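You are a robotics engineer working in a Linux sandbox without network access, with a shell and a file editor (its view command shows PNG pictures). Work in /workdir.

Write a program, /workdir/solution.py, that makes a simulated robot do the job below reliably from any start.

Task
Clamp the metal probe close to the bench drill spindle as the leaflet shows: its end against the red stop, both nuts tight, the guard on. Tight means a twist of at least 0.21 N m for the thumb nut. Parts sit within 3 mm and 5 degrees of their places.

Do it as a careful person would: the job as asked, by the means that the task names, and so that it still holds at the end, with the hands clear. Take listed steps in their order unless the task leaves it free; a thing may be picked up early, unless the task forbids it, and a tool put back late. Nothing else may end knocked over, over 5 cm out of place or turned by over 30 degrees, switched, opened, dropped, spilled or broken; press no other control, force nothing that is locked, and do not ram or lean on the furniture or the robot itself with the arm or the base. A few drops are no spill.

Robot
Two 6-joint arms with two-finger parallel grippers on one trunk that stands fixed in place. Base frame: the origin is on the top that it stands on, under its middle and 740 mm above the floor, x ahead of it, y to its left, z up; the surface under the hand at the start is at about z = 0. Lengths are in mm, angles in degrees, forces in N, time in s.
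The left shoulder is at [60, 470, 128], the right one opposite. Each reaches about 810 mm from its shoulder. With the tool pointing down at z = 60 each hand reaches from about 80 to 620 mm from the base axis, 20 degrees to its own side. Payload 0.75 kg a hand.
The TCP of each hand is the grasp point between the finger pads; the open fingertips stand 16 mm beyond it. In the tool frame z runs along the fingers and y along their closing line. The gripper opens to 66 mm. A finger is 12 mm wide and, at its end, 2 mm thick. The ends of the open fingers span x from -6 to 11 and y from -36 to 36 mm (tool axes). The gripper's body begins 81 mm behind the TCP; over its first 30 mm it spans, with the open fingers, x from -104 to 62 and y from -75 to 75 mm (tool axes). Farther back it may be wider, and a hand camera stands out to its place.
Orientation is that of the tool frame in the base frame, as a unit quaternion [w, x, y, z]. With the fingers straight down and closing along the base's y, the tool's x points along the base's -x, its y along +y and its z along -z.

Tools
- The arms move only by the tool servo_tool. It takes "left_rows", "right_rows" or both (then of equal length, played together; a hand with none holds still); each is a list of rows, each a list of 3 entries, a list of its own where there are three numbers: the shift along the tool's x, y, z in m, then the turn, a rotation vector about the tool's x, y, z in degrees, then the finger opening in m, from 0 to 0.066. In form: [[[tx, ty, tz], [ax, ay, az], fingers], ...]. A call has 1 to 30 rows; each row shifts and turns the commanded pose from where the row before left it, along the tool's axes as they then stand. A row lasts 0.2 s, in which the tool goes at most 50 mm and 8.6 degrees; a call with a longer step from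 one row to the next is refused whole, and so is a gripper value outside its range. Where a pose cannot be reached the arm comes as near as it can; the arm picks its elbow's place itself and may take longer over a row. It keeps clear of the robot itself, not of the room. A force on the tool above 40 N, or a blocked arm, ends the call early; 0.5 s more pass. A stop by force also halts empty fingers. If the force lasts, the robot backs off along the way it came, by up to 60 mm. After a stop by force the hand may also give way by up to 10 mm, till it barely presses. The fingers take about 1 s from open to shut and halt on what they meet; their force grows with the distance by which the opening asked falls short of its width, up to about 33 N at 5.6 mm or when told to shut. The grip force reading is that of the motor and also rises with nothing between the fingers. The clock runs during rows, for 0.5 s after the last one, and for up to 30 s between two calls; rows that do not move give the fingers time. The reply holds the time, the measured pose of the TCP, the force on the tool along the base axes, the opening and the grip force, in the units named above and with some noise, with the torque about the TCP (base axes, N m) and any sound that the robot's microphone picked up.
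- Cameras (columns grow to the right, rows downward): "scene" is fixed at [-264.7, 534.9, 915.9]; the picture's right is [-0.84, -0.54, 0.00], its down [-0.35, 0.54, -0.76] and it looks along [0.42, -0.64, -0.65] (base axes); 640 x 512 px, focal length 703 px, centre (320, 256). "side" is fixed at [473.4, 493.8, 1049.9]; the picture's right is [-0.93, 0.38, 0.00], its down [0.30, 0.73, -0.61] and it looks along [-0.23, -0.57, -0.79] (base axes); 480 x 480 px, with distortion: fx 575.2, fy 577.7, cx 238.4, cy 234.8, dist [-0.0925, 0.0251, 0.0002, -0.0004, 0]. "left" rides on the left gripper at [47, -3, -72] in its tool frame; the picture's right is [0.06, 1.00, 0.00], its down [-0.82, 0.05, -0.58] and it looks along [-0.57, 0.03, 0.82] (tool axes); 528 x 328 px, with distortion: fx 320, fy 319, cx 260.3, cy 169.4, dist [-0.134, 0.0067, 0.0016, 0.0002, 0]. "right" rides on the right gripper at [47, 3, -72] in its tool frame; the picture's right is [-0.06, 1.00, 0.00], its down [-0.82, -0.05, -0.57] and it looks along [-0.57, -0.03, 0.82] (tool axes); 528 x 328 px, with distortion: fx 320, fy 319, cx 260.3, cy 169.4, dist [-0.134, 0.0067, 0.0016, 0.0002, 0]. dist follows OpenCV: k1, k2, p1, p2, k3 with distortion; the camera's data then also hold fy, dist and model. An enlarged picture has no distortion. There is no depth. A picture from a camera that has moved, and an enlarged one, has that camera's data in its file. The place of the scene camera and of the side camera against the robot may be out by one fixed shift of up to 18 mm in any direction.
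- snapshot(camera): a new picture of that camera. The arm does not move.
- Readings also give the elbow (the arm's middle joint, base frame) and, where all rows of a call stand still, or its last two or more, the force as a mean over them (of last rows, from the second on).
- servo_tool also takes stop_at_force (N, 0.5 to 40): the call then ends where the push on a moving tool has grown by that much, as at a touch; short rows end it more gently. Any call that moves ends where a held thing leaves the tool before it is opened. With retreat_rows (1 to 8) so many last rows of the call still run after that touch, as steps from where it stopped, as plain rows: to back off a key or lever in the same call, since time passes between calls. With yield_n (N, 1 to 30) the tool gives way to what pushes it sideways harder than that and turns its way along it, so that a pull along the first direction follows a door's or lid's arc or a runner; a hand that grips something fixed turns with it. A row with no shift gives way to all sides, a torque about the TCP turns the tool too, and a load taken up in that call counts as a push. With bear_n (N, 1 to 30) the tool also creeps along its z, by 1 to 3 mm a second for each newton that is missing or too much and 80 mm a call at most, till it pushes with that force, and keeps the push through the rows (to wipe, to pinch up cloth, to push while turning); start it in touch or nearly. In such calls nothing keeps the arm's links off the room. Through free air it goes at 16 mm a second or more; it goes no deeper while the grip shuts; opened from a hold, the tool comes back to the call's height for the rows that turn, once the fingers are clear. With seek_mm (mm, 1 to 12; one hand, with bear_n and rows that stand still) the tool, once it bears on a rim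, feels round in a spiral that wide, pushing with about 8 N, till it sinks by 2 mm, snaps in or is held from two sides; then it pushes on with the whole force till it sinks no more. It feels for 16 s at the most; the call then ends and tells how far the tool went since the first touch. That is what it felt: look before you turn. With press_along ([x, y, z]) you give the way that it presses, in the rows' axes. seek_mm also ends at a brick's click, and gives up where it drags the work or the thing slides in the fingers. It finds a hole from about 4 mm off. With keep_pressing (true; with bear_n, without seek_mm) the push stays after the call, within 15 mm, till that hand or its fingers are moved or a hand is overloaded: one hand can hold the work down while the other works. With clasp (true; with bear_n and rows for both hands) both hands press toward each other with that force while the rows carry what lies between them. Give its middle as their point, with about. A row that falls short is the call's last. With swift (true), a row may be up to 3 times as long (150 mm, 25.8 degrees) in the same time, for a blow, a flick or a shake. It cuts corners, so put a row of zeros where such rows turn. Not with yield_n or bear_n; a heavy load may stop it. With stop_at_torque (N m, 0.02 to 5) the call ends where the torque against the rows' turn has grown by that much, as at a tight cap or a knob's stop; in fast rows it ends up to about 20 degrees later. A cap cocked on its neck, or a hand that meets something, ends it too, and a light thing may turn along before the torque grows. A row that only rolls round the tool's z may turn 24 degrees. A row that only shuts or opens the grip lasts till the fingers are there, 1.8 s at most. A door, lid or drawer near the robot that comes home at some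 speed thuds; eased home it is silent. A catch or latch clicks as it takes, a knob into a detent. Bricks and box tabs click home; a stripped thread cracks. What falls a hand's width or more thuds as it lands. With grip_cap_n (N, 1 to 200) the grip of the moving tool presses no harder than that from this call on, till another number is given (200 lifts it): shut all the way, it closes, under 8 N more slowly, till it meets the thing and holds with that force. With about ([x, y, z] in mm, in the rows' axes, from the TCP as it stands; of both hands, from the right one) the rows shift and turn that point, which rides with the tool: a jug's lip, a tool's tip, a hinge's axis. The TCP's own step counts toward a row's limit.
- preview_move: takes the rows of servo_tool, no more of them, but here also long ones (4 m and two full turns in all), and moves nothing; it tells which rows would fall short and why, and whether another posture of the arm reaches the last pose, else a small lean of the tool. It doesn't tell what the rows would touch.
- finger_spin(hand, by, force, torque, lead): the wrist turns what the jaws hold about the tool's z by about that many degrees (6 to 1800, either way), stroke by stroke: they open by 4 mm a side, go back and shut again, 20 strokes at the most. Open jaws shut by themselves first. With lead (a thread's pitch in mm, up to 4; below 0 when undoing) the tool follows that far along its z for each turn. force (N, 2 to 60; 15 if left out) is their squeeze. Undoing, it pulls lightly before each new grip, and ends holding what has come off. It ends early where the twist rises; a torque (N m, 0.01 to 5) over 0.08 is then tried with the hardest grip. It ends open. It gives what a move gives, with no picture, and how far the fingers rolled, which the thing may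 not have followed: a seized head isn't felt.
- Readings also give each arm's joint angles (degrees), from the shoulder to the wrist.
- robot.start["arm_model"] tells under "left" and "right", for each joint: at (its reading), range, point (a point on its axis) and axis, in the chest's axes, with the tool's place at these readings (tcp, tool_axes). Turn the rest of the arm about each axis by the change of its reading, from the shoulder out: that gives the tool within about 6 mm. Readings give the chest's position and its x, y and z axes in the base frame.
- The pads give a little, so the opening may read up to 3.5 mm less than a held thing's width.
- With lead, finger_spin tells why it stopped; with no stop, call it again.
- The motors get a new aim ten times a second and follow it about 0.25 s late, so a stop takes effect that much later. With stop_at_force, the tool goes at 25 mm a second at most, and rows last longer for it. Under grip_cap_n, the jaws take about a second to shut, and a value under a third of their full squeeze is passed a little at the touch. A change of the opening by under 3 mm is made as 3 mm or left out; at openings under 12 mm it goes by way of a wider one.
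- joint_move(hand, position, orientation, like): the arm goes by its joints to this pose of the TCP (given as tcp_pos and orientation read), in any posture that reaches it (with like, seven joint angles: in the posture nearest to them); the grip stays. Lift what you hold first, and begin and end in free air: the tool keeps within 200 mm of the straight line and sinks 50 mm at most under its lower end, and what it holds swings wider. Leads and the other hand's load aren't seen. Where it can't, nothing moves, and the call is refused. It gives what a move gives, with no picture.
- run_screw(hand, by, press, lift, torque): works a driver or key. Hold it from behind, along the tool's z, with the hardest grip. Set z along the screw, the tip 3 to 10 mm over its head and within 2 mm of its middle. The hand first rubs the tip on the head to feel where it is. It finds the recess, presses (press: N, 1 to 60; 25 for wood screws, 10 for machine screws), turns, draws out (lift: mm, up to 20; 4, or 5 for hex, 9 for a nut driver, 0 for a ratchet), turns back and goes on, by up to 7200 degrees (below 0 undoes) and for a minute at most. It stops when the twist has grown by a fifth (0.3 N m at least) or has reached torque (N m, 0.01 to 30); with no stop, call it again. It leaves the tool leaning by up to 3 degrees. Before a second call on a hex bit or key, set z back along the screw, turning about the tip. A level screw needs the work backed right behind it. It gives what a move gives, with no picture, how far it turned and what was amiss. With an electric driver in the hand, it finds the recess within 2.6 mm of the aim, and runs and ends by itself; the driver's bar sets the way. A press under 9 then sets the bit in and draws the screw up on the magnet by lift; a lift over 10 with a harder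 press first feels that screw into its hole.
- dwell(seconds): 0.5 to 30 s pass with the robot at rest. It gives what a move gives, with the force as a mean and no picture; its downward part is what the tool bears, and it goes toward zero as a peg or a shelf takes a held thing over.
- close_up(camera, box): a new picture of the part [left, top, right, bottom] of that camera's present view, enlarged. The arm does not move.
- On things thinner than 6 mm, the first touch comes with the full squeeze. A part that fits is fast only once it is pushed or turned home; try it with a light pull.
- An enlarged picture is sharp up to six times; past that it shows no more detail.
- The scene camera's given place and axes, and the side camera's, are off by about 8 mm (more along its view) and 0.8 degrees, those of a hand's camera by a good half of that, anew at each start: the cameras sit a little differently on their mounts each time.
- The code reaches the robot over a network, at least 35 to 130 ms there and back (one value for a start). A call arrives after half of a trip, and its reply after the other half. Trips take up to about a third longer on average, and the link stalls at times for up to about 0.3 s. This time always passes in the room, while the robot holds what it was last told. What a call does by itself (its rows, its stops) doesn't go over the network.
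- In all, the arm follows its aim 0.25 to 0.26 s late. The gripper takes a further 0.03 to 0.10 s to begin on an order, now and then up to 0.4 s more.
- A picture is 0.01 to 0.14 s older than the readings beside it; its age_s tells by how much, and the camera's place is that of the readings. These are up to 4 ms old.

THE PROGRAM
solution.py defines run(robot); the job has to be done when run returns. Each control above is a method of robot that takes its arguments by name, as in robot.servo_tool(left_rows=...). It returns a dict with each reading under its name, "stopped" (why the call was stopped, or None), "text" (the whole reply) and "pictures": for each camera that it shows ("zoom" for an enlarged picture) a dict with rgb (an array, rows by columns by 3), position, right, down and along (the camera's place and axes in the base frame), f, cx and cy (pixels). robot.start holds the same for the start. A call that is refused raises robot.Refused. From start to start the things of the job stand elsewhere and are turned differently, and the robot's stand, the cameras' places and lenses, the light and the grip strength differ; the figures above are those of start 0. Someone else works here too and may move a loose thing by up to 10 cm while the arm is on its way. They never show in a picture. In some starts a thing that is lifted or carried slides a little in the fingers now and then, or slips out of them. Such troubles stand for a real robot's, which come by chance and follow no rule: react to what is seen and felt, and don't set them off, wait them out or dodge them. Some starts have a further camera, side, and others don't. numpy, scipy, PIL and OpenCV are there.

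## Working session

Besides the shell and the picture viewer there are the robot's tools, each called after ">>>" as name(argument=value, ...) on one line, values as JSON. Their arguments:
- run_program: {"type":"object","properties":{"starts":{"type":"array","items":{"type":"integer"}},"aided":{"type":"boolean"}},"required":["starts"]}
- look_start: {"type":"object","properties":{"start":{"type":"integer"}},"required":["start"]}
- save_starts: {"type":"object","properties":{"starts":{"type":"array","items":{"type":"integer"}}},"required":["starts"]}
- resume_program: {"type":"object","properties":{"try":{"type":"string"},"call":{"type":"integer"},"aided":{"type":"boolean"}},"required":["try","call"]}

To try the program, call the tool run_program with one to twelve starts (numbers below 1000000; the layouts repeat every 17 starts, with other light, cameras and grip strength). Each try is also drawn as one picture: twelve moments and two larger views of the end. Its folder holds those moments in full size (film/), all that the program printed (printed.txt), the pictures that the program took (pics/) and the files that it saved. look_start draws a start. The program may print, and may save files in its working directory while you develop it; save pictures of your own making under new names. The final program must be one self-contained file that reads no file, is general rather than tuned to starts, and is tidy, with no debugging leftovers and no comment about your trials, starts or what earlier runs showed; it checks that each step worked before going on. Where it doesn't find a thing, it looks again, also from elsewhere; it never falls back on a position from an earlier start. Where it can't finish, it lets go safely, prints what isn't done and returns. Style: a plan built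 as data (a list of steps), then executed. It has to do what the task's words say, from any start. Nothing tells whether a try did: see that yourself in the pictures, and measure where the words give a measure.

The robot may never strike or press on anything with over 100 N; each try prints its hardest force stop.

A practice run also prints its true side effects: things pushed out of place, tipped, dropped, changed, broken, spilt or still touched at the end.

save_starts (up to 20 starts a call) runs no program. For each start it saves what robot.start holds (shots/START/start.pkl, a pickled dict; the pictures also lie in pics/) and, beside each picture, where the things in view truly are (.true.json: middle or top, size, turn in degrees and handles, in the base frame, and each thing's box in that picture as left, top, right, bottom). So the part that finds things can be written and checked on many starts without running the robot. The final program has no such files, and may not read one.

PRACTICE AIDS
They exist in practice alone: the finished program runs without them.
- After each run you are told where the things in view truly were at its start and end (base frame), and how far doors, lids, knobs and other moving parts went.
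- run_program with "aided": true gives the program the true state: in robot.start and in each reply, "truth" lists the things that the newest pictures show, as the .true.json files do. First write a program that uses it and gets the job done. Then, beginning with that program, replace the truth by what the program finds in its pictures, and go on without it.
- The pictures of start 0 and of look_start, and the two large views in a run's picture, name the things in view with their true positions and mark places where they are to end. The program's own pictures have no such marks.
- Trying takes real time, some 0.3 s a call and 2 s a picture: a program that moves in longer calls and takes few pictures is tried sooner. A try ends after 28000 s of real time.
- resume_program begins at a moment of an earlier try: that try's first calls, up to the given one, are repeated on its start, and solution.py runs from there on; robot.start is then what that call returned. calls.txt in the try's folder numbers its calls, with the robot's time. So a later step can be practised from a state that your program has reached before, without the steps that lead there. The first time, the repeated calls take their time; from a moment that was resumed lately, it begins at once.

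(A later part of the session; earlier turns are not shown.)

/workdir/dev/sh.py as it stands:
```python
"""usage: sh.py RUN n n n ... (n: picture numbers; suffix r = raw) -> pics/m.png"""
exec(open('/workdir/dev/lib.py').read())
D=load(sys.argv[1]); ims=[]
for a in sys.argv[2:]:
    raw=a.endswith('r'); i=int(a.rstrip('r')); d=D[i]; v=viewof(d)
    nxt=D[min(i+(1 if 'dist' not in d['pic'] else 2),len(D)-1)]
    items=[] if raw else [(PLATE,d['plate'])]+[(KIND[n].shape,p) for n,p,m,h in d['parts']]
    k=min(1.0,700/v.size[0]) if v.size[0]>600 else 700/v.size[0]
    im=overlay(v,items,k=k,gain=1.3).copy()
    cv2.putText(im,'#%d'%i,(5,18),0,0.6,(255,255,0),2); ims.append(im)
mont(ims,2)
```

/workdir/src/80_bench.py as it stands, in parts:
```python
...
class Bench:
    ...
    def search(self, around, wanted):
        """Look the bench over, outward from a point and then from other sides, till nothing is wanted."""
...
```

View /workdir/pics/m.png

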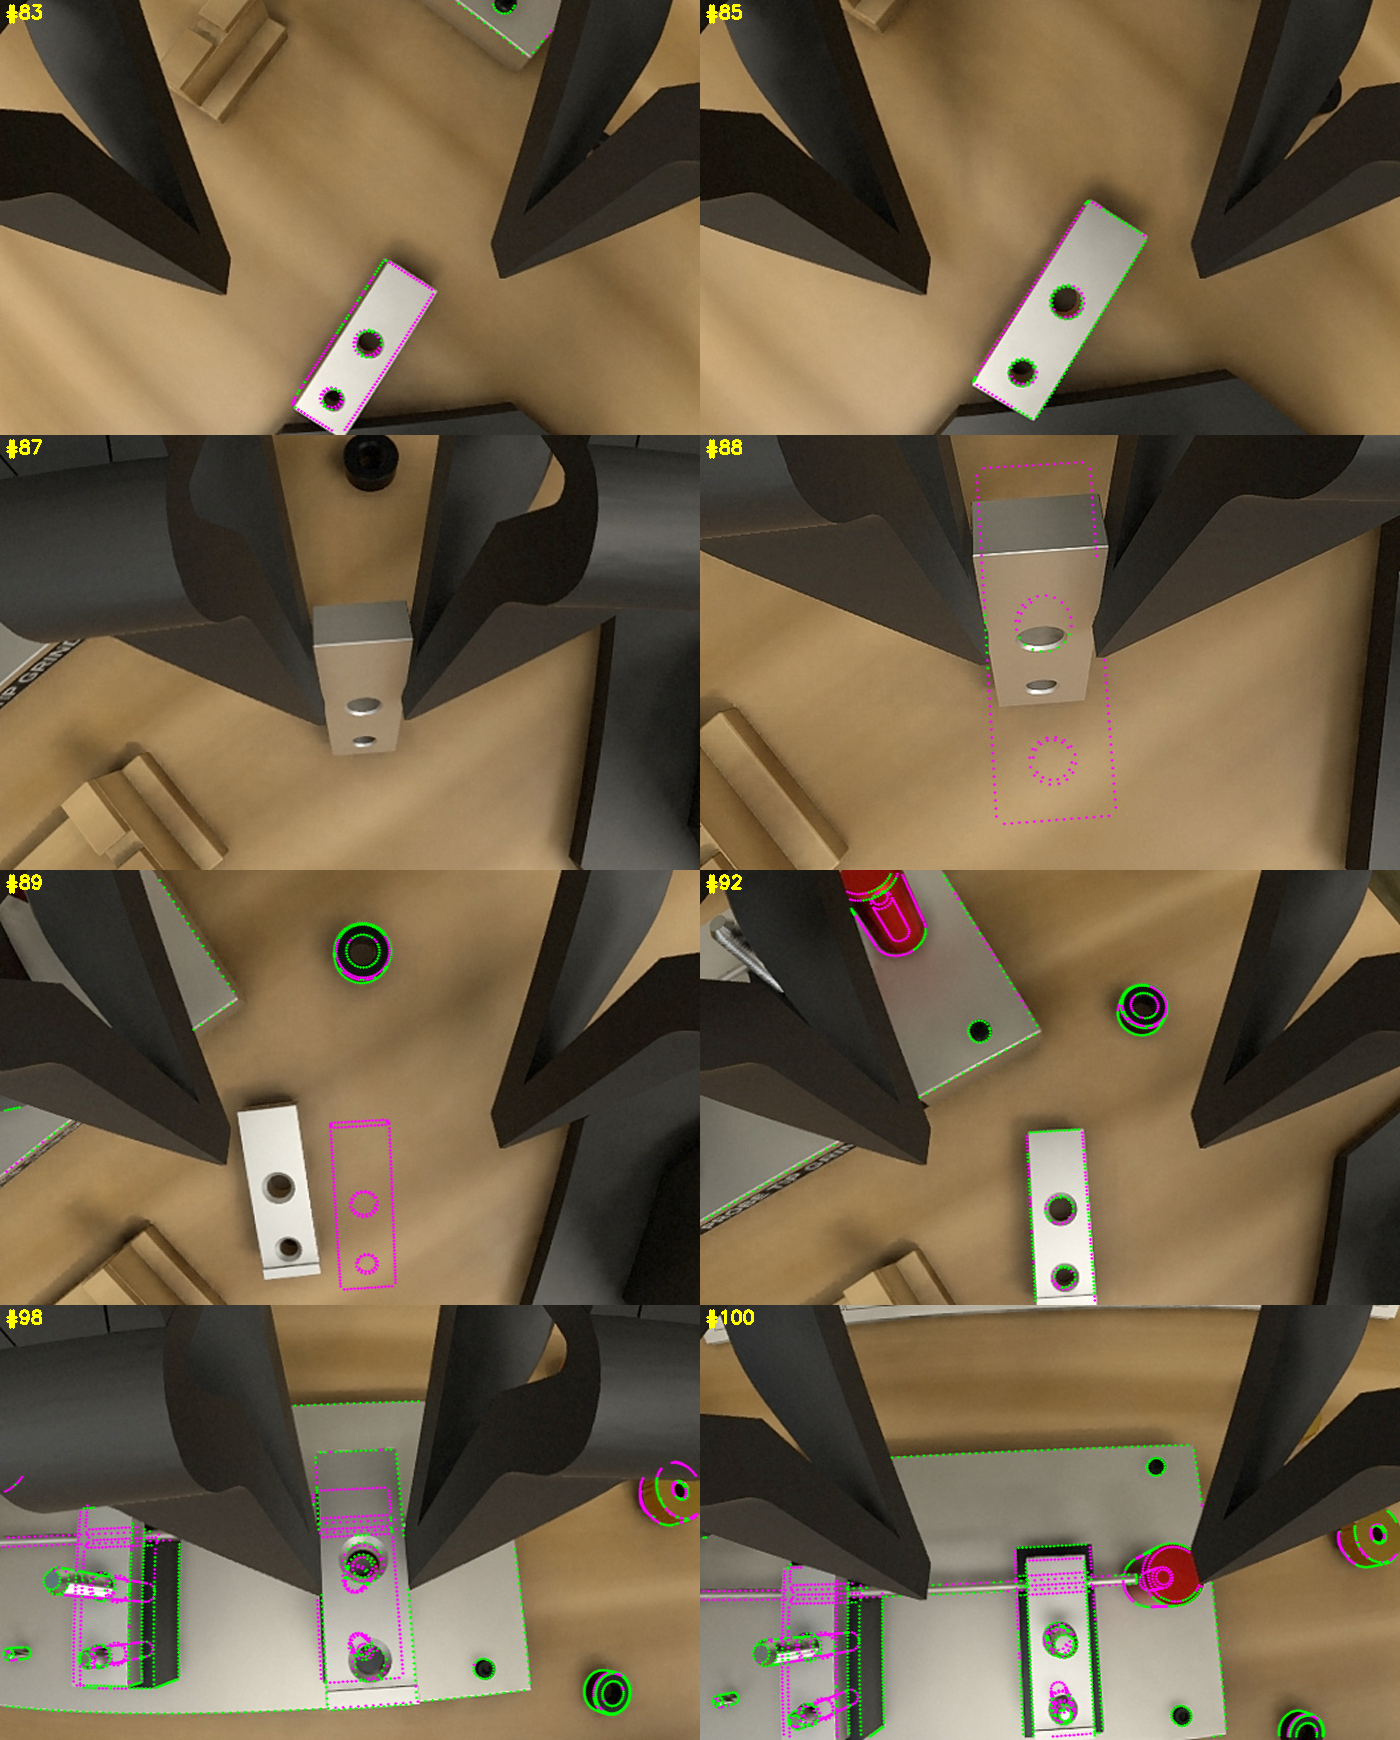

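```bash
cd /workdir; python3 dev/sh.py 014_start28 77 79 81 83; for s in 17 19 21 22 23 24 27 28 29 30 32 33; do echo "== $s"; awk '/^===== [A-Z]/{step=$0} /at grasp/{g=$0} /held \[/{print step, "|", $0, "|", g} /left the tool/{print step, "| LEFT |", g}' runs/014_start$s/printed.txt | sed -E 's/ +#[0-9]+//g; s/===== //; s/ +/ /g; s/at grasp \[[^]]*\]//' | python3 -c "
import sys,re
for l in sys.stdin:
    m=re.search(r'held \[([^]]*)\] (\S+)',l)
    if not m: print(l.strip()); continue
    v=[float(x) for x in m.group(1).split()]
    if max(map(abs,v[:3]))>3.2 or max(map(abs,v[3:]))>4.5 or float(m.group(2))<0.5: print(l.strip())
"; done
```

```text
== 17
Fit the cradle by the end stop | LEFT |  [120.74 -97.31 6.02]
Fit the strap by the end stop | held [ 1.43 0.81 -0.82 9.51 0.66 0.32] 0.71 width 60.0 |  [ 146.76 -352.98 5.43]
Put on the thumb nut by the drill | LEFT |  [ 372.31 -402.73 9.96]
== 19
Fit the cradle by the drill | held [ 0.53 0.21 -3.28 -0.32 0.93 -0.18] 0.72 width 27.9 |  [ 112.96 -164.84 8.29]
Fit the strap by the end stop | LEFT |  [ 129.45 -328.24 7.06]
Fit the collar by the end stop | LEFT |  [ 209.92 -452.93 6.93]
== 21
Tighten the thumb nut by the drill | LEFT |  [ 377.29 -434.66 9.94]
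Fit the guard | held [-0.98 -4.78 -2.52 0.84 3.11 0.13] 0.37 width 2.0 |  [453.34 -22.47 44.25]
== 22
Fit the strap by the drill | held [ 2.76 -0.22 0.45 2.33 -20.02 -1.26] 0.77 width 19.2 |  [ 194.13 -440.61 6.96]
Fit the strap by the end stop | held [ 5.45 0.71 -8.55 -0.92 -15.51 5.12] 0.23 width 18.9 |  [ 146.03 -366.77 7.89]
== 23
Fit the strap by the end stop | held [ 0.95 0.81 -3.9 0.23 -32.19 -0.08] 0.72 width 19.2 |  [ 158.1 -380.28 7.5 ]
== 24
== 27
Fit the collar by the end stop | LEFT |  [ 415.08 -284.68 4.54]
== 28
Fit the strap by the end stop | held [ 1.76 0.84 -4.08 -0.88 -8.89 1.33] 0.36 width 19.2 |  [ 185.85 -444.35 6.56]
Fit the strap by the end stop | held [ 2.96 -0.5 3.46 -0.28 -24.36 -1.54] 0.43 width 19.2 |  [ 185.85 -444.35 6.56]
Fit the strap by the end stop | held [ 1.13 0.29 -0.64 1.3 -7.28 -0.41] 0.71 width 19.2 |  [ 185.85 -444.35 6.56]
== 29
== 30
Lay the probe in | held [-1.03 0.01 -0.01 0. 0.74 -0. ] 0.49 width 2.6 |  [ 154.59 -216.96 18.36]
Fit the strap by the drill | held [ 0.21 -0.93 0.57 -5.64 -0.06 -0.1 ] 0.68 width 60.2 |  [ 240.1 -478. 5.12]
== 32
Fit the collar by the drill | held [-1.24 -1.98 -0.8 0.51 5.9 -0.04] 0.69 width 17.6 |  [ 193.59 -358.26 4.47]
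Fit the guard | held [ 4.26 -0.97 0.23 0.39 0.17 -0.7 ] 0.63 width 61.3 |  [339.6 9.62 5.25]
== 33
Fit the cradle by the end stop | LEFT |  [157.37 16.24 7.01]
Fit the cradle by the end stop | held [ 0.18 -12.36 1.84 -0.37 0.12 0.23] 0.73 width 23.8 |  [ 119.27 -142.57 10.63]
```

View /workdir/pics/m.png

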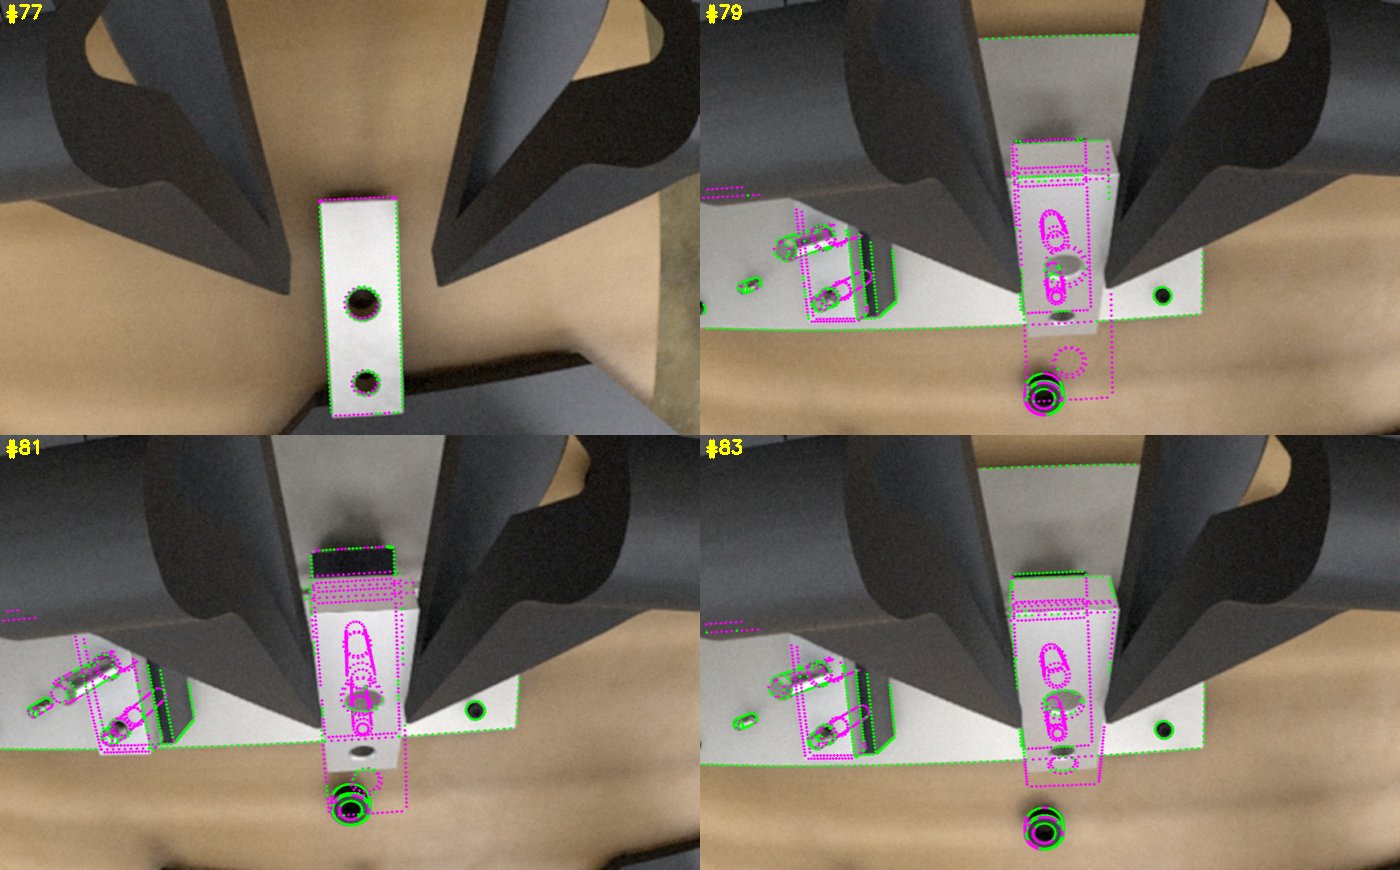

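```bash
cd /workdir; for f in runs/013*/printed.txt runs/014*/printed.txt; do awk -v f=$f '/^===== [A-Z]/{step=$0} /direct|detour/{d=$0} /measure/{m=$0} /at grasp/{g=$0; first=1} /held \[|left the tool/{if(first && step ~ /strap/) print f, "|", d, "|", m, "|", g, "|", $0; first=0}' $f; done | python3 -c "
import sys,re
rows=[]
for l in sys.stdin:
    f,d,m,g,h=l.split('|')
    d=re.sub(r'#\d+','',d)
    lean=re.search(r'\] \(?(-?\d+),? (\S+)',d)
    gz=[float(x) for x in re.findall(r'\[([^]]*)\]',g)[1].split()][2]
    gm=[float(x) for x in re.findall(r'\[([^]]*)\]',g)[0].split()]
    mz=[float(x) for x in re.findall(r'\[([^]]*)\]',m)[0].split()][2]
    hh=re.search(r'held \[([^]]*)\]',h)
    v=[float(x) for x in hh.group(1).split()] if hh else None
    rows.append((gz,f[5:17],lean.group(1),lean.group(2),mz,gm[0],gm[2],v and v[2],v and v[3],v and v[4]))
for r in sorted(rows): print(r)
"
```

```text
Traceback (most recent call last):
  File "<string>", line 10, in <module>
    mz=[float(x) for x in re.findall(r'\[([^]]*)\]',m)[0].split()][2]
        ~~~~~^^^
ValueError: could not convert string to float: '-0.4,'
```

```bash
cd /workdir; cat src/20_shape.py src/40_view.py
```

```text
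# --------------------------------------------------------------------------- shapes


def hull(points):
    """A convex body as the planes that bound it."""
    return np.unique(np.round(ConvexHull(np.asarray(points, float)).equations, 5), axis=0)


def corners(low, high):
    return np.array(list(itertools.product(*zip(low, high))), float)


def ring(count):
    a = (np.arange(count) + 0.5) * 2 * np.pi / count
    return np.c_[np.cos(a), np.sin(a), np.zeros(count)]


def cloud(points, step=7.0):
    """Points all over the convex body that has these corners."""
    points = np.asarray(points, float)
    faces = points[ConvexHull(points).simplices]
    count = int(np.ptp(faces, axis=1).max() / step * 1.5) + 1
    shares = np.array([(i, j, count - i - j) for i in range(count + 1) for j in range(count + 1 - i)]) / count
    dense = np.vstack([points, np.einsum('sk,fkd->fsd', shares, faces).reshape(-1, 3)])
    return dense[np.unique(np.floor(dense / step), axis=0, return_index=True)[1]]


def moved(bodies, pose):
    back = inv(pose)
    return [planes @ back for planes in bodies]


def hidden(points, eye, bodies, margin=-0.7):
    """Which points lie behind one of the bodies, grown by margin, as seen from the eye."""
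    out = np.zeros(len(points), bool)
    for planes in bodies:
        start = planes[:, :3] @ eye + planes[:, 3] - margin
        slope = (points - eye) @ planes[:, :3].T
        slope[np.abs(slope) < 1e-9] = 1e-9
        cut = -start / slope
        enter = np.where(slope < 0, cut, 0.0).max(axis=1)
        leave = np.where(slope > 0, cut, 1.0).min(axis=1)
        out |= np.maximum(enter, 0.0) < np.minimum(leave, 1.0)
    return out


class Shape:
    """A rigid thing as a camera sees it: points along its edges, and the bodies that hide them.

    An edge counts where it is the thing's outline; a crease also where both its faces show.
    """

    def __init__(self, step=1.5):
        self.step = step
        self.edges = np.zeros((0, 14))
        self.barrels = []
        self.bodies = []
        self.points = np.zeros((0, 3))

    def _add(self, points, along, face_a, face_b, crease, weight):
        n = len(points)
        columns = [np.broadcast_to(unit(v), (n, 3)) for v in (along, face_a, face_b)]
        rows = np.c_[(points, *columns, np.full(n, float(crease)), np.full(n, weight))]
        self.edges = np.vstack([self.edges, rows])

    def body(self, points):
        self.bodies.append(hull(points))
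        self.points = np.vstack([self.points, points])
        return self

    def line(self, a, b, face_a, face_b, crease=True, weight=1.0, step=None):
        a, b = np.array(a, float), np.array(b, float)
        n = max(2, int(np.linalg.norm(b - a) / (step or self.step)))
        share = (np.arange(n)[:, None] + 1) / (n + 1)
        self._add(a + share * (b - a), b - a, face_a, face_b, crease, weight)
        return self

    def hole(self, centre, radius, chamfer=0.6, up=1.0):
        """The two rims of a chamfered hole in a level face."""
        out = ring(max(16, int(6.3 * radius / self.step)))
        face, slope, along = up * EZ, up * EZ - out, np.cross(EZ, out)
        self._add(np.array(centre) + (radius + chamfer) * out, along, face, face, True, 1.0)
        self._add(np.array(centre) + radius * out - chamfer * face, along, slope, -out, True, 1.0)
        return self

    def box(self, low, high, crease=True, weight=1.0, step=None):
        ends = np.array([low, high], float)
        for k in range(3):
            i, j = (k + 1) % 3, (k + 2) % 3
            for side_i, side_j in itertools.product((0, 1), (0, 1)):
                a = np.zeros(3)
                a[i], a[j], a[k] = ends[side_i, i], ends[side_j, j], ends[0, k]
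                b = a + np.eye(3)[k] * (ends[1, k] - ends[0, k])
                self.line(a, b, np.eye(3)[i] * (2 * side_i - 1), np.eye(3)[j] * (2 * side_j - 1),
                          crease, weight, step)
        return self.body(corners(low, high))

    def lathe(self, centre, profile, creases=(), weight=1.0):
        """A convex turned body; the profile holds (radius, height) from the bottom up."""
        centre = np.array([*centre, 0.0])
        path = np.array([(0, profile[0][1]), *profile, (0, profile[-1][1])], float)
        normals = unit(np.diff(path, axis=0)[:, ::-1] * [1, -1])
        for k, (radius, z) in enumerate(profile):
            out = ring(max(16, int(6.3 * radius / self.step)))
            faces = [n[0] * out + n[1] * EZ for n in normals[k:k + 2]]
            self._add(centre + radius * out + z * EZ, np.cross(EZ, out), *faces, k in creases, weight)
        for (r0, z0), (r1, z1) in zip(profile, profile[1:]):
            if r0 == r1 and z1 - z0 > 2 * self.step:
                heights = np.arange(z0 + self.step, z1 - self.step / 2, self.step)
                self.barrels.append((centre, r0, heights, weight))
        return self.body(np.vstack([centre + r * ring(12) + z * EZ for r, z in profile]))

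    def outline(self, eye):
        """Points, directions and weights of the edges that face an eye in the shape's frame."""
        sight = unit(eye - self.edges[:, :3])
        a = np.einsum('ij,ij->i', sight, self.edges[:, 6:9])
        b = np.einsum('ij,ij->i', sight, self.edges[:, 9:12])
        keep = ((a > 0) != (b > 0)) | ((np.minimum(a, b) > 0.1) & (self.edges[:, 12] > 0))
        parts = [self.edges[keep][:, [0, 1, 2, 3, 4, 5, 13]]]
        for centre, radius, heights, weight in self.barrels:
            way = (eye - centre) * [1, 1, 0]
            sine = radius / max(np.linalg.norm(way), 1e-9)
            if sine < 0.7:
                for side in (-1, 1):
                    out = sine * unit(way) + side * np.sqrt(1 - sine ** 2) * np.cross(EZ, unit(way))
                    points = centre + radius * out + heights[:, None] * EZ
                    parts.append(np.c_[points, np.tile([0, 0, 1, weight], (len(heights), 1))])
        rows = np.vstack(parts)
        rows = rows[~hidden(rows[:, :3], eye, self.bodies)]
        return rows[:, :3], rows[:, 3:6], rows[:, 6]


# --------------------------------------------------------------------------- seeing


class View:
    """A picture with its lens, its camera's pose, and the bodies that stand in its way."""

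    def __init__(self, picture, pose, blockers=()):
        self.picture = picture
        self.rgb = np.asarray(picture['rgb'], np.float32)
        self.smooth = cv2.GaussianBlur(self.rgb, (0, 0), 0.7)
        self.size = np.array(self.rgb.shape[1::-1])
        self.focal = np.array([picture['f'], picture.get('fy', picture['f'])], float)
        self.centre = np.array([picture['cx'], picture['cy']], float) - 0.5
        self.dist = np.array(picture.get('dist', np.zeros(5)), float)
        self.pose = pose
        self.blockers = list(blockers)

    @property
    def eye(self):
        return self.pose[:3, 3]

    def project(self, points):
        """The pixels of points; what lies far outside the picture stays outside."""
        local = (np.asarray(points, float) - self.eye) @ self.pose[:3, :3]
        depth = np.maximum(local[..., 2], 1e-3)
        x, y = local[..., 0] / depth, local[..., 1] / depth
        r2 = np.minimum(x * x + y * y, 1.8)
        k1, k2, p1, p2, k3 = self.dist
        gain = 1 + r2 * (k1 + r2 * (k2 + r2 * k3))
        bent = np.stack([x * gain + 2 * p1 * x * y + p2 * (r2 + 2 * x * x),
                         y * gain + 2 * p2 * x * y + p1 * (r2 + 2 * y * y)], axis=-1)
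        return np.clip(bent, -50, 50) * self.focal + self.centre

    def ground(self, pixels, height):
        """Where the rays through pixels meet the level of this height; rays that rise end far off."""
        bent = (np.asarray(pixels, float) - self.centre) / self.focal
        flat = cv2.undistortPoints(bent.reshape(-1, 1, 2), np.eye(3), self.dist).reshape(bent.shape)
        rays = flat @ self.pose[:3, :2].T + self.pose[:3, 2]
        return self.eye + rays * (height - self.eye[2]) / np.minimum(rays[..., 2:], -0.02)

    def grid(self, step):
        return np.stack(np.meshgrid(*(np.arange(step / 2, n, step) for n in self.size)), axis=-1)

    def colours(self):
        """Masks of the kit's colours, judged against the wood of the bench."""
        r, g, b = np.log(self.smooth + 4).transpose(2, 0, 1)
        warm, red, bright = r - b, r - g, (r + g + b) / 3
        wood = (warm > 0.5) & (warm < 1.3) & (red > 0.17) & (red < 0.5) & (r > 4.2)
        usual = [np.median(v[wood]) for v in (warm, red, bright)] if wood.mean() > 0.01 else (0.8, 0.27, 4.6)
        warm, red, bright = warm - usual[0], red - usual[1], bright - usual[2]
        return {'black': (bright < -0.85) & (warm < 0.2), 'grey': (warm < -0.4 * usual[0]) & (bright > -0.6),
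                'red': red > 0.65, 'yellow': (warm > 0.55) & (red < 0.65)}

    def coolness(self):
        """The view with warm colours dark and all greys bright: so bare metal shows on wood, however it shines."""
        r, _, b = np.log(self.rgb + 4).transpose(2, 0, 1)
        grey = np.clip(130 * (1.3 - r + b), 0, 255)
        return View({**self.picture, 'rgb': np.dstack([grey] * 3)}, self.pose, self.blockers)

    def inside(self, pixels, margin=2.0):
        return np.all((pixels > margin) & (pixels < self.size - 1 - margin), axis=-1)

    def shows(self, points, blockers=()):
        points = np.asarray(points, float)
        return self.inside(self.project(points)) & ~hidden(points, self.eye, [*self.blockers, *blockers], 0.0)

    def sample(self, pixels):
        pixels = np.asarray(pixels, np.float32)
        grid = pixels.reshape(len(pixels), -1, 2)
        colours = cv2.remap(self.smooth, grid, None, cv2.INTER_CUBIC, borderMode=cv2.BORDER_REPLICATE)
        return colours.reshape(*pixels.shape[:-1], 3)


class Edges:
    """The edges that a view shows near those of a shape at a supposed pose."""

    STEP = 0.5
    CHOICES = 4

    def __init__(self, view, shape, pose, reach, blockers=()):
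        self.view = view
        points, along, weight = shape.outline(carry(inv(pose), view.eye))
        keep = view.shows(carry(pose, points), blockers)
        self.points, along, self.weight = points[keep], along[keep], weight[keep]
        if not keep.any():
            return
        placed = carry(pose, self.points)
        self.pixels = view.project(placed)
        self.scale = view.focal[0] / np.linalg.norm(placed - view.eye, axis=1)
        run = view.project(carry(pose, self.points + 0.05 * along)) - self.pixels
        self.weight = self.weight * np.clip(np.linalg.norm(run, axis=1) / (0.03 * self.scale), 0, 1)
        run = unit(run)
        self.normal = run[:, ::-1] * [1, -1]
        span = float(np.clip(reach * np.median(self.scale), 3.0, 70.0))
        offsets = np.arange(-span - 1, span + 1.01, self.STEP)
        rays = self.pixels[:, None] + offsets[None, :, None] * self.normal[:, None]
        profile = sum(view.sample(rays + k * run[:, None]) for k in (-1.5, 0, 1.5)) / 3
        slope = np.linalg.norm(ndimage.gaussian_filter1d(profile, 1.2, axis=1, order=1), axis=2) / self.STEP
        level = ndimage.gaussian_filter1d(profile.mean(axis=2), 8, axis=1)
        contrast = slope / (level + 40) * view.inside(rays, 0.5)
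        middle = slope[:, 1:-1]
        peaks = np.where((middle > slope[:, :-2]) & (middle >= slope[:, 2:]), contrast[:, 1:-1], 0.0)
        near = np.exp(-0.5 * (offsets[1:-1] / span) ** 2)
        best = np.argsort(-peaks * near, axis=1)[:, :self.CHOICES]
        rows = np.arange(len(best))[:, None]
        left, top, right = (slope[rows, best + k] for k in range(3))
        fine = 0.5 * (left - right) / np.minimum(left - 2 * top + right, -1e-6)
        self.offsets = offsets[best + 1] + self.STEP * np.clip(fine, -1, 1)
        strength = np.maximum(peaks[rows, best] - 0.008, 0.0)
        self.strength = strength / (strength + 0.04)

    def position(self, pose):
        """How far across its edge each point has gone at this pose, in pixels."""
        return np.einsum('ij,ij->i', self.view.project(carry(pose, self.points)) - self.pixels, self.normal)

    def match(self, pose, blur):
        """Each point's miss, in pixels, and the trust in it, with so many mm allowed."""
        miss = self.offsets - self.position(pose)[:, None]
        width = np.maximum(blur * self.scale, 0.7)[:, None]
        trust = self.strength * np.exp(-0.5 * (miss / width) ** 2)
        rows, best = np.arange(len(miss)), trust.argmax(axis=1)
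        return miss[rows, best], trust[rows, best] * self.weight


class Fit:
    """A fitted pose, how well the edges bear it out (0 to 1), and what they tell of it."""

    def __init__(self, pose, score=0.0, support=0.0, information=np.zeros((6, 6))):
        self.pose, self.score, self.support, self.information = pose, score, support, information


def fit_shape(shape, views, guess, doubt, reach=4.0, blockers=(), start=None):
    """Fit a shape to the edges in the views. Doubt is that of the guess, along and about its axes."""
    doubt = np.asarray(doubt, float)
    prior = np.diag(doubt ** -2.0) if doubt.ndim == 1 else np.linalg.inv(doubt)
    nudges = [twist(0.01 * v) for v in np.eye(6)]
    pose = guess if start is None else start
    reaches = [reach / 2 ** k for k in range(8) if k == 0 or reach / 2 ** k > 0.35]
    for span in [reach, *reaches]:
        found = [Edges(view, shape, pose, 2 * span, blockers) for view in views]
        found = [edges for edges in found if len(edges.points)]
        if not found:
            return Fit(pose)
        slopes = [np.stack([edges.position(pose @ n) / 0.01 for n in nudges], axis=1) for edges in found]
        for blur in (span, 0.8 * span, 0.6 * span, 0.5 * span):
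            information, pull = np.zeros((6, 6)), np.zeros(6)
            for edges, slope in zip(found, slopes):
                miss, trust = edges.match(pose, blur)
                trust = trust / (1.0 + (edges.scale * max(0.25, blur)) ** 2)
                information += slope.T @ (slope * trust[:, None])
                pull += slope.T @ (miss * trust)
            pose = pose @ twist(np.linalg.solve(information + prior, pull - prior @ untwist(inv(guess) @ pose)))
    support = sum(edges.match(pose, 0.3)[1].sum() for edges in found)
    return Fit(pose, support / max(sum(edges.weight.sum() for edges in found), 1e-9), support, information)
```

```bash
cd /workdir; cat > dev/strapstat.sh <<'EOF'
for f in "$@"; do awk -v f=$f '/^===== [A-Z]/{step=$0} /direct|detour/{d=$0} / measure /{m=$0} /at grasp/{g=$0; first=1} /held \[|left the tool/{if(first && step ~ /strap/) print f, "|", d, "|", m, "|", g, "|", $0; first=0}' $f; done | python3 -c "
import sys,re
rows=[]
def vec(s,k): return [float(x) for x in re.findall(r'\[([^]]*)\]',s)[k].replace(',',' ').split()]
for l in sys.stdin:
  try:
    f,d,m,g,h=l.split('|')
    d=re.sub(r'#\d+','',d)
    lean=re.search(r'\] \(?(-?\d+),? (\S+)',d)
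    gz=vec(g,1)[2]; gm=vec(g,0); mz=vec(m,0)[2]
    v=vec(h,0) if 'held [' in h else None
    rows.append((gz,f[5:17],lean.group(1),lean.group(2),mz,gm[0],gm[2],v and v[2],v and v[3],v and v[4]))
  except Exception as e: pass
for r in sorted(rows,key=lambda r:r[0]): print(*r)
"
EOF
bash dev/strapstat.sh runs/013*/printed.txt runs/014*/printed.txt
```

```text
4.02 014_start17/ 30 0.0 -0.13 -1.54 0.04 -0.44 0.72 0.82
5.12 014_start30/ 35 6.0 1.12 -0.34 1.12 0.57 -5.64 -0.06
5.43 014_start17/ 30 6.0, 0.44 -0.86 -0.58 -0.82 9.51 0.66
5.56 014_start21/ 30 0.0 0.8 -0.74 -0.08 -0.12 -0.52 0.06
5.69 014_start19/ 35 0.0 1.09 0.41 0.9 0.85 0.06 1.26
5.8 014_start17/ 35 6.0 1.78 0.6 1.66 -0.19 1.73 0.26
5.95 014_start22/ 20 0.0 1.75 -0.61 0.5 -0.65 0.55 -2.73
6.29 014_start32/ 35 6.0 1.31 -0.52 -0.19 -0.16 -1.03 0.1
6.4 014_start30/ 15 0.0, 1.96 -0.24 0.6 -0.16 0.9 -0.59
6.51 014_start24/ 15 6.0 1.15 0.19 -0.17 -0.68 -2.73 0.01
6.52 014_start21/ 0 0.0, 1.88 -0.05 0.44 -0.26 0.1 -0.31
6.56 014_start28/ 40 0.0 0.31 -0.21 -1.76 -4.08 -0.88 -8.89
6.61 014_start24/ 35 6.0, 2.48 -0.24 0.99 -0.23 -0.09 0.03
6.64 014_start28/ 15 0.0, 1.42 -1.18 -0.52 0.14 0.61 -0.83
6.71 014_start23/ 30 0.0, 2.1 -0.29 0.38 -0.31 0.21 0.74
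6.73 014_start19/ 0 0.0, 0.97 0.37 -0.71 0.63 -0.91 0.07
6.8 014_start21/ 35 0.0 0.58 0.67 -0.99 0.31 -0.4 0.77
6.81 014_start32/ -25 6.0 2.26 -0.16 0.6 -1.54 0.48 -0.16
6.84 014_start27/ 25 0.0, 1.32 -0.21 -0.64 0.03 0.05 1.16
6.92 014_start17/ 20 0.0, 1.94 0.56 0.35 -0.4 -0.19 -0.68
6.96 014_start22/ 35 0.0, 1.19 0.35 -0.66 0.45 2.33 -20.02
6.97 014_start27/ 30 0.0 0.92 0.68 -0.67 -0.47 0.14 0.89
7.06 014_start19/ 20 0.0 1.32 0.4 -0.57 None None None
7.14 014_start29/ 0 0.0, 1.55 -0.68 -0.53 -0.26 -0.63 0.05
7.22 014_start29/ 35 0.0 1.14 0.35 -0.99 0.48 -0.12 0.61
7.45 014_start29/ 20 0.0 1.29 0.47 -1.08 -0.11 0.15 0.29
7.46 014_start30/ 35 0.0 1.62 -0.39 -1.18 -0.1 0.82 -0.08
7.5 014_start23/ 30 0.0, 2.13 -0.74 -0.91 -3.9 0.23 -32.19
7.5 014_start28/ 35 6.0 2.18 -0.05 -0.44 -0.89 -0.62 0.24
7.89 014_start22/ 30 0.0, 1.62 -0.63 -1.78 -8.55 -0.92 -15.51
7.94 014_start27/ 20 6.0 1.7 0.35 -1.19 -2.15 -1.69 0.53
7.98 014_start23/ 25 0.0 3.12 0.22 0.41 -0.73 0.22 -1.64
8.54 014_start24/ 35 0.0 2.83 1.98 0.7 0.23 -0.75 -0.57
9.09 014_start22/ 25 0.0 2.47 -0.31 -1.76 -0.2 -1.04 0.9
9.55 014_start23/ 35 0.0 2.76 1.33 -1.07 0.24 0.3 0.0
12.79 014_start19/ 20 0.0 7.88 -2.04 -0.83 -0.05 -0.58 -0.21
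```

```bash
cd /workdir; for s in 17 19 27 33; do echo "=== $s"; grep -B4 -A12 "left the tool" runs/014_start$s/printed.txt | grep -v "settle" | sed -E 's/ +#/ #/g; s/np.float64//g; s/; the commanded pose is now the measured one//' | cut -c1-330; done
```

```text
=== 17
 #42 #43   measure [123.72 -97.55  -2.41   0.06  -0.44  -3.54] 0.76 0.4
  at grasp [-1.27  0.1  -1.69  0.12 -0.05  0.07] [120.74 -97.31   6.02]
  gripped 27.8 29.8 [-1.56 -0.3  -0.2  -0.12 -0.03  0.13]
STOP stopped in row 7 (right hand): the held thing left the tool 0.0 [-4.0, -6.3, -2.3]
Fit the cradle by the end stop: the cradle slipped out of the fingers
 #44   plate [ 1.94  0.44 -1.7  -0.19 -0.17  0.51] 0.61 65
  found [('cradle', [182.0, -62.0, 13.0], 88, (1.4)), ('end stop', [291.0, -4.0, 17.0], 1, (1.12))]
detour [181.56 -62.21  12.97] (-135, 6.0, 0, 0.0) [114.   -89.61  33.    46.72  80.93 -46.72]
  far off [ 5.06 -3.78  0.33] [-0.07 -0.94  0.47  1.02 -0.15 -0.52]
 #45 #46   measure [193.1  -68.36  12.61 -84.47 -37.22  36.15] 0.86 2.5
 #47 #48   measure [193.12 -68.89  13.05 -84.71 -37.14  36.27] 0.83 0.7
  at grasp [ 0.06 -0.27 -0.31 -0.04 -0.32  0.13] [184.81 -60.61   9.66]
  gripped 23.9 29.9 [-0.16  0.09  0.39 -0.02  0.06  0.17]
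 #49 #50   held [ 0.41  0.35 -0.07  0.14  0.1  -0.  ] 0.82 width 23.9
--
 #135 #136   measure [ 373.27 -405.28    0.11    0.68    0.09   -0.41] 0.64 0.4
  at grasp [ 0.31 -0.29  0.25 -0.04  0.6  -0.07] [ 372.31 -402.73    9.96]
  gripped 29.0 29.4 [ 0.92  0.01  1.18  0.15  0.43 -0.08]
STOP stopped in row 6 (right hand): the held thing left the tool 0.0 [0.1, 0.3, -0.4]
Put on the thumb nut by the drill: the thumb nut slipped out of the fingers
 #137   plate [0.03 0.1  0.54 0.11 0.14 0.14] 0.79 118
  found [('thumb nut', [411.0, -488.0, 9.0], 0, (1.23)), ('thumb nut', [372.0, -407.0, 9.0], 0, (1.24))]
direct [ 410.89 -488.      9.07] 35 0.0
 #138 #139   measure [ 410.72 -488.23   -0.23   -0.7    -0.02    0.01] 0.61 0.3
 #140 #141   measure [ 410.88 -488.19   -0.29   -0.89   -0.11    0.08] 0.61 0.2
  at grasp [-1.27 -0.9   0.31  0.01 -0.15 -0.26] [ 411.79 -489.46    8.44]
  gripped 29.0 30.2 [-1.06 -0.82  1.2   0.02  0.   -0.26]
 #142 #143   held [ 0.23 -0.87  0.52  0.48 -1.74 -0.01] 0.7 width 28.8
  plate [ 0.1   0.07 -0.36  0.02 -0.07  0.02] 0.66 88
=== 19
 #86 #87   measure [ 132.31 -327.33    1.32    0.96    1.95   26.11] 0.81 1.0
  at grasp [ 0.4   0.58 -0.57  0.01 -0.18  0.1 ] [ 129.45 -328.24    7.06]
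  gripped 19.2 33.6 [ 0.49  0.95 -0.   -0.22 -0.01 -0.07]
STOP stopped in row 5 (right hand): the held thing left the tool 0.0 [-0.4, 0.8, -0.5]
Fit the strap by the end stop: the strap slipped out of the fingers
 #88   plate [-0.72 -0.9   0.19 -0.25 -0.08  0.02] 0.73 266
  found [('thumb nut', [356.0, -396.0, 9.0], 0, (1.29)), ('collar', [210.0, -453.0, 5.0], 1, (1.31)), ('collar', [296.0, -382.0, 4.0], 0, (1.03))]
 #89   plate [-0.44 -0.97 -0.17  0.24 -0.44 -0.12] 0.78 85
  found [('strap', [180.0, -252.0, 4.0], 2, (1.1)), ('collar', [210.0, -452.0, 4.0], 0, (1.04))]
detour [ 180.19 -251.85    4.17] (-20, 0.0, -18.0, 0.0) [ 122.4 -140.     0.     0.     0.     0. ]
 #90 #91   measure [ 181.42 -255.34    2.27    1.1    -1.49   12.95] 0.44 5.1
 #92 #93   measure [ 180.76 -254.5     6.92    0.86   -6.6    14.64] 0.68 4.6
Fit the strap by the end stop: the strap has moved
direct [ 177.92 -255.25   11.36] 20 0.0
--
 #116 #117   measure [ 209.69 -453.17    0.09   -0.18    0.01   -0.15] 0.8 0.5
  at grasp [ 0.98  0.06 -1.65 -0.49 -0.36  0.06] [ 209.92 -452.93    6.93]
  gripped 17.1 32.8 [ 0.97  0.68 -1.53 -0.32 -0.36 -0.13]
STOP stopped in row 8 (right hand): the held thing left the tool 0.0 [1.1, -0.6, 0.4]
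Fit the collar by the end stop: the collar slipped out of the fingers
 #118   plate [-0.74 -0.28 -0.16 -0.19 -0.09  0.26] 0.83 81
  found [('thumb nut', [357.0, -480.0, 9.0], 0, (1.37)), ('thumb nut', [356.0, -396.0, 9.0], 0, (1.27)), ('collar', [213.0, -432.0, 5.0], 1, (1.3))]
direct [ 213.43 -431.58    5.04] 35 0.0
 #119 #120   measure [ 213.58 -431.77    0.49    0.08   -0.14   -0.07] 0.77 0.3
 #121 #122   measure [ 213.28 -431.77    0.13   -0.13    0.13   -0.07] 0.79 0.5
  at grasp [ 0.13  0.2   1.32  0.07 -0.25 -0.12] [ 212.45 -431.81    4.07]
  gripped 17.7 32.9 [ 0.41  0.21  1.65  0.06 -0.14 -0.12]
 #123 #124   held [-0.24  0.18 -0.02  0.28  1.27  0.  ] 0.78 width 17.7
  plate [-0.17 -0.89 -0.79  0.42 -0.28 -0.31] 0.74 80
=== 27
 #101 #102   measure [ 415.76 -283.32    0.      0.08   -0.57    0.67] 0.59 0.3
  at grasp [-1.46 -0.21 -0.22  0.21 -0.23 -0.04] [ 415.08 -284.68    4.54]
  gripped 17.3 33.3 [-0.88 -0.33 -0.27  0.14 -0.14 -0.05]
STOP stopped in row 12 (right hand): the held thing left the tool 0.0 [2.7, 1.4, 0.3]
Fit the collar by the end stop: the collar slipped out of the fingers
 #103   plate [-0.69 -0.5  -0.29  0.29  0.14  0.09] 0.78 184
  found [('thumb nut', [419.0, -392.0, 9.0], 0, (1.2)), ('thumb nut', [355.0, -414.0, 9.0], 0, (1.22))]
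 #104   plate [-0.27 -0.18 -0.66  0.28  0.47  0.1 ] 0.78 180
  found [('thumb nut', [355.0, -413.0, 8.0], 0, (1.25)), ('thumb nut', [419.0, -392.0, 9.0], 0, (1.2)), ('collar', [442.0, -316.0, 4.0], 0, (0.79))]
direct [ 441.54 -315.64    3.64] 25 0.0
 #105 #106   measure [ 441.79 -314.18   -0.45    0.62   -0.37   -0.07] 0.51 1.5
 #107 #108   measure [ 441.56 -314.13    0.05    0.57   -0.16    0.05] 0.54 0.5
  at grasp [-0.59  0.74 -0.89 -0.08  0.37  0.15] [ 441.51 -315.31    5.66]
  gripped 0.0 26.0 [ 1.12  1.84 -1.35 -0.31  0.26  0.11]
=== 33
 #44 #45   measure [160.47  15.98   0.73   0.39   0.19   3.5 ] 0.73 0.3
  at grasp [-1.83  0.43  0.42 -0.19 -0.09  0.06] [157.37  16.24   7.01]
  gripped 27.6 32.8 [-1.64 -0.13  1.75  0.06  0.03 -0.13]
STOP stopped in row 26 (right hand): the held thing left the tool 0.0 [1.6, 0.6, 1.0]
Fit the cradle by the end stop: the cradle slipped out of the fingers
 #46   plate [-0.12 -0.79 -0.33  0.55 -0.57  0.11] 0.58 313
  found [('guard', [314.0, -2.0, 29.0], 1, (0.92)), ('probe', [134.0, -271.0, 26.0], 90, (1.11)), ('cradle', [175.0, -271.0, 12.0], 94, (0.98)), ('collar', [245.0, -400.0, 4.0], 1, (0.93)), ('strap', [178.0, -397.0, 5.0], 1, (0.86)), ('end stop', [211.0, -82.0, 16.0], 2, (0.74))]
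 #47   plate [-0.38 -0.42 -0.07  0.13 -0.41  0.07] 0.57 312
  found [('collar', [244.0, -400.0, 4.0], 1, (1.08)), ('thumb nut', [348.0, -401.0, 9.0], 0, (1.01)), ('collar', [304.0, -376.0, 4.0], 1, (0.86)), ('strap', [199.0, -473.0, 5.0], 1, (0.82)), ('strap', [156.0, -392.0, 30.0], 89, (0.79))]
  gone probe [ 184.33 -258.99   25.96]
 #48   plate [ 0.22  0.09 -0.53  0.14 -0.17  0.06] 0.64 126
  found [('collar', [245.0, -400.0, 4.0], 1, (1.17)), ('thumb nut', [348.0, -401.0, 9.0], 1, (1.13)), ('collar', [304.0, -376.0, 4.0], 1, (1.1)), ('thumb nut', [368.0, -457.0, 9.0], 0, (1.05)), ('cradle', [173.0, -269.0, 14.0], 89, (0.8))]
detour [ 172.72 -269.29   13.77] (90, 6.0, 0, 0.0) [ 121. -148.   14.   90.    0.    0.]
 #49 #50   measure [ 175.66 -284.04   15.31    5.05 -119.15 -124.81] 0.6 4.2
```

```bash
cd /workdir; python3 dev/sh.py 014_start33 10r 46 48 49; cp pics/m.png pics/m1.png; python3 dev/sh.py 014_start19 89 90 92 94; cp pics/m.png pics/m2.png; grep -A14 "Fit the collar by the end stop: the collar slipped" runs/014_start27/printed.txt | tail -8 | cut -c1-200; grep -n "Fit the collar by the end stop: the fingers missed" -A14 runs/014_start27/printed.txt | cut -c1-250
```

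```text
  settle 0 [ 0.95 -1.17  0.31] 0.56 [ 0.56 -0.29  0.6   0.09 -0.73 -0.1 ]
  settle 1 [-0.28 -1.22  1.22] 0.38 [ 0.5  -0.32  0.84  1.13 -0.89 -1.1 ]
      #107       #108   measure [ 441.56 -314.13    0.05    0.57   -0.16    0.05] 0.54 0.5
  at grasp [-0.59  0.74 -0.89 -0.08  0.37  0.15] [ 441.51 -315.31    5.66]
  gripped 0.0 26.0 [ 1.12  1.84 -1.35 -0.31  0.26  0.11]
Fit the collar by the end stop: the fingers missed the collar
direct [ 441.55 -314.17    4.55] 25 0.0
      #109       #110   measure [ 439.57 -315.12    0.19    0.69   -0.23    0.02] 0.07 2.2
198:Fit the collar by the end stop: the fingers missed the collar
199-direct [ 441.55 -314.17    4.55] 25 0.0
200-      #109       #110   measure [ 439.57 -315.12    0.19    0.69   -0.23    0.02] 0.07 2.2
201-      #111   plate [-0.07 -0.01 -0.51  0.23  0.23  0.03] 0.71 131
202-  found [('thumb nut', [419.0, -392.0, 9.0], 0, np.float64(1.3)), ('thumb nut', [355.0, -413.0, 8.0], 1, np.float64(1.0))]
203-      #112   plate [-0.21  0.1   0.53 -0.07  0.12 -0.02] 0.69 155
204-  found [('collar', [452.0, -308.0, 4.0], 0, np.float64(0.79))]
205-Fit the collar by the end stop: the collar is not where it was
206-direct [ 451.94 -308.09    3.92] 30 0.0
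207-      #113       #114   measure [ 451.86 -307.1    -0.66   -0.02   -0.06   -0.  ] 0.58 1.0
208-  settle 0 [ 0.14 -1.63  2.32] 0.22 [ 0.58 -0.57  0.76  0.91 -0.63 -0.77]
209-  settle 1 [ 0.54 -0.54  0.52] 0.49 [ 0.77 -0.27  0.68  0.94 -0.76 -0.66]
210-      #115       #116   measure [ 452.5  -306.51   -0.9     2.07   -2.84    0.19] 0.54 0.6
211-  at grasp [-0.35  0.26 -1.19 -0.55 -0.54  0.15] [ 451.81 -307.75    4.78]
212-  gripped 17.6 32.9 [-0.24 -0.85  0.02 -0.29 -0.11  0.17]
```

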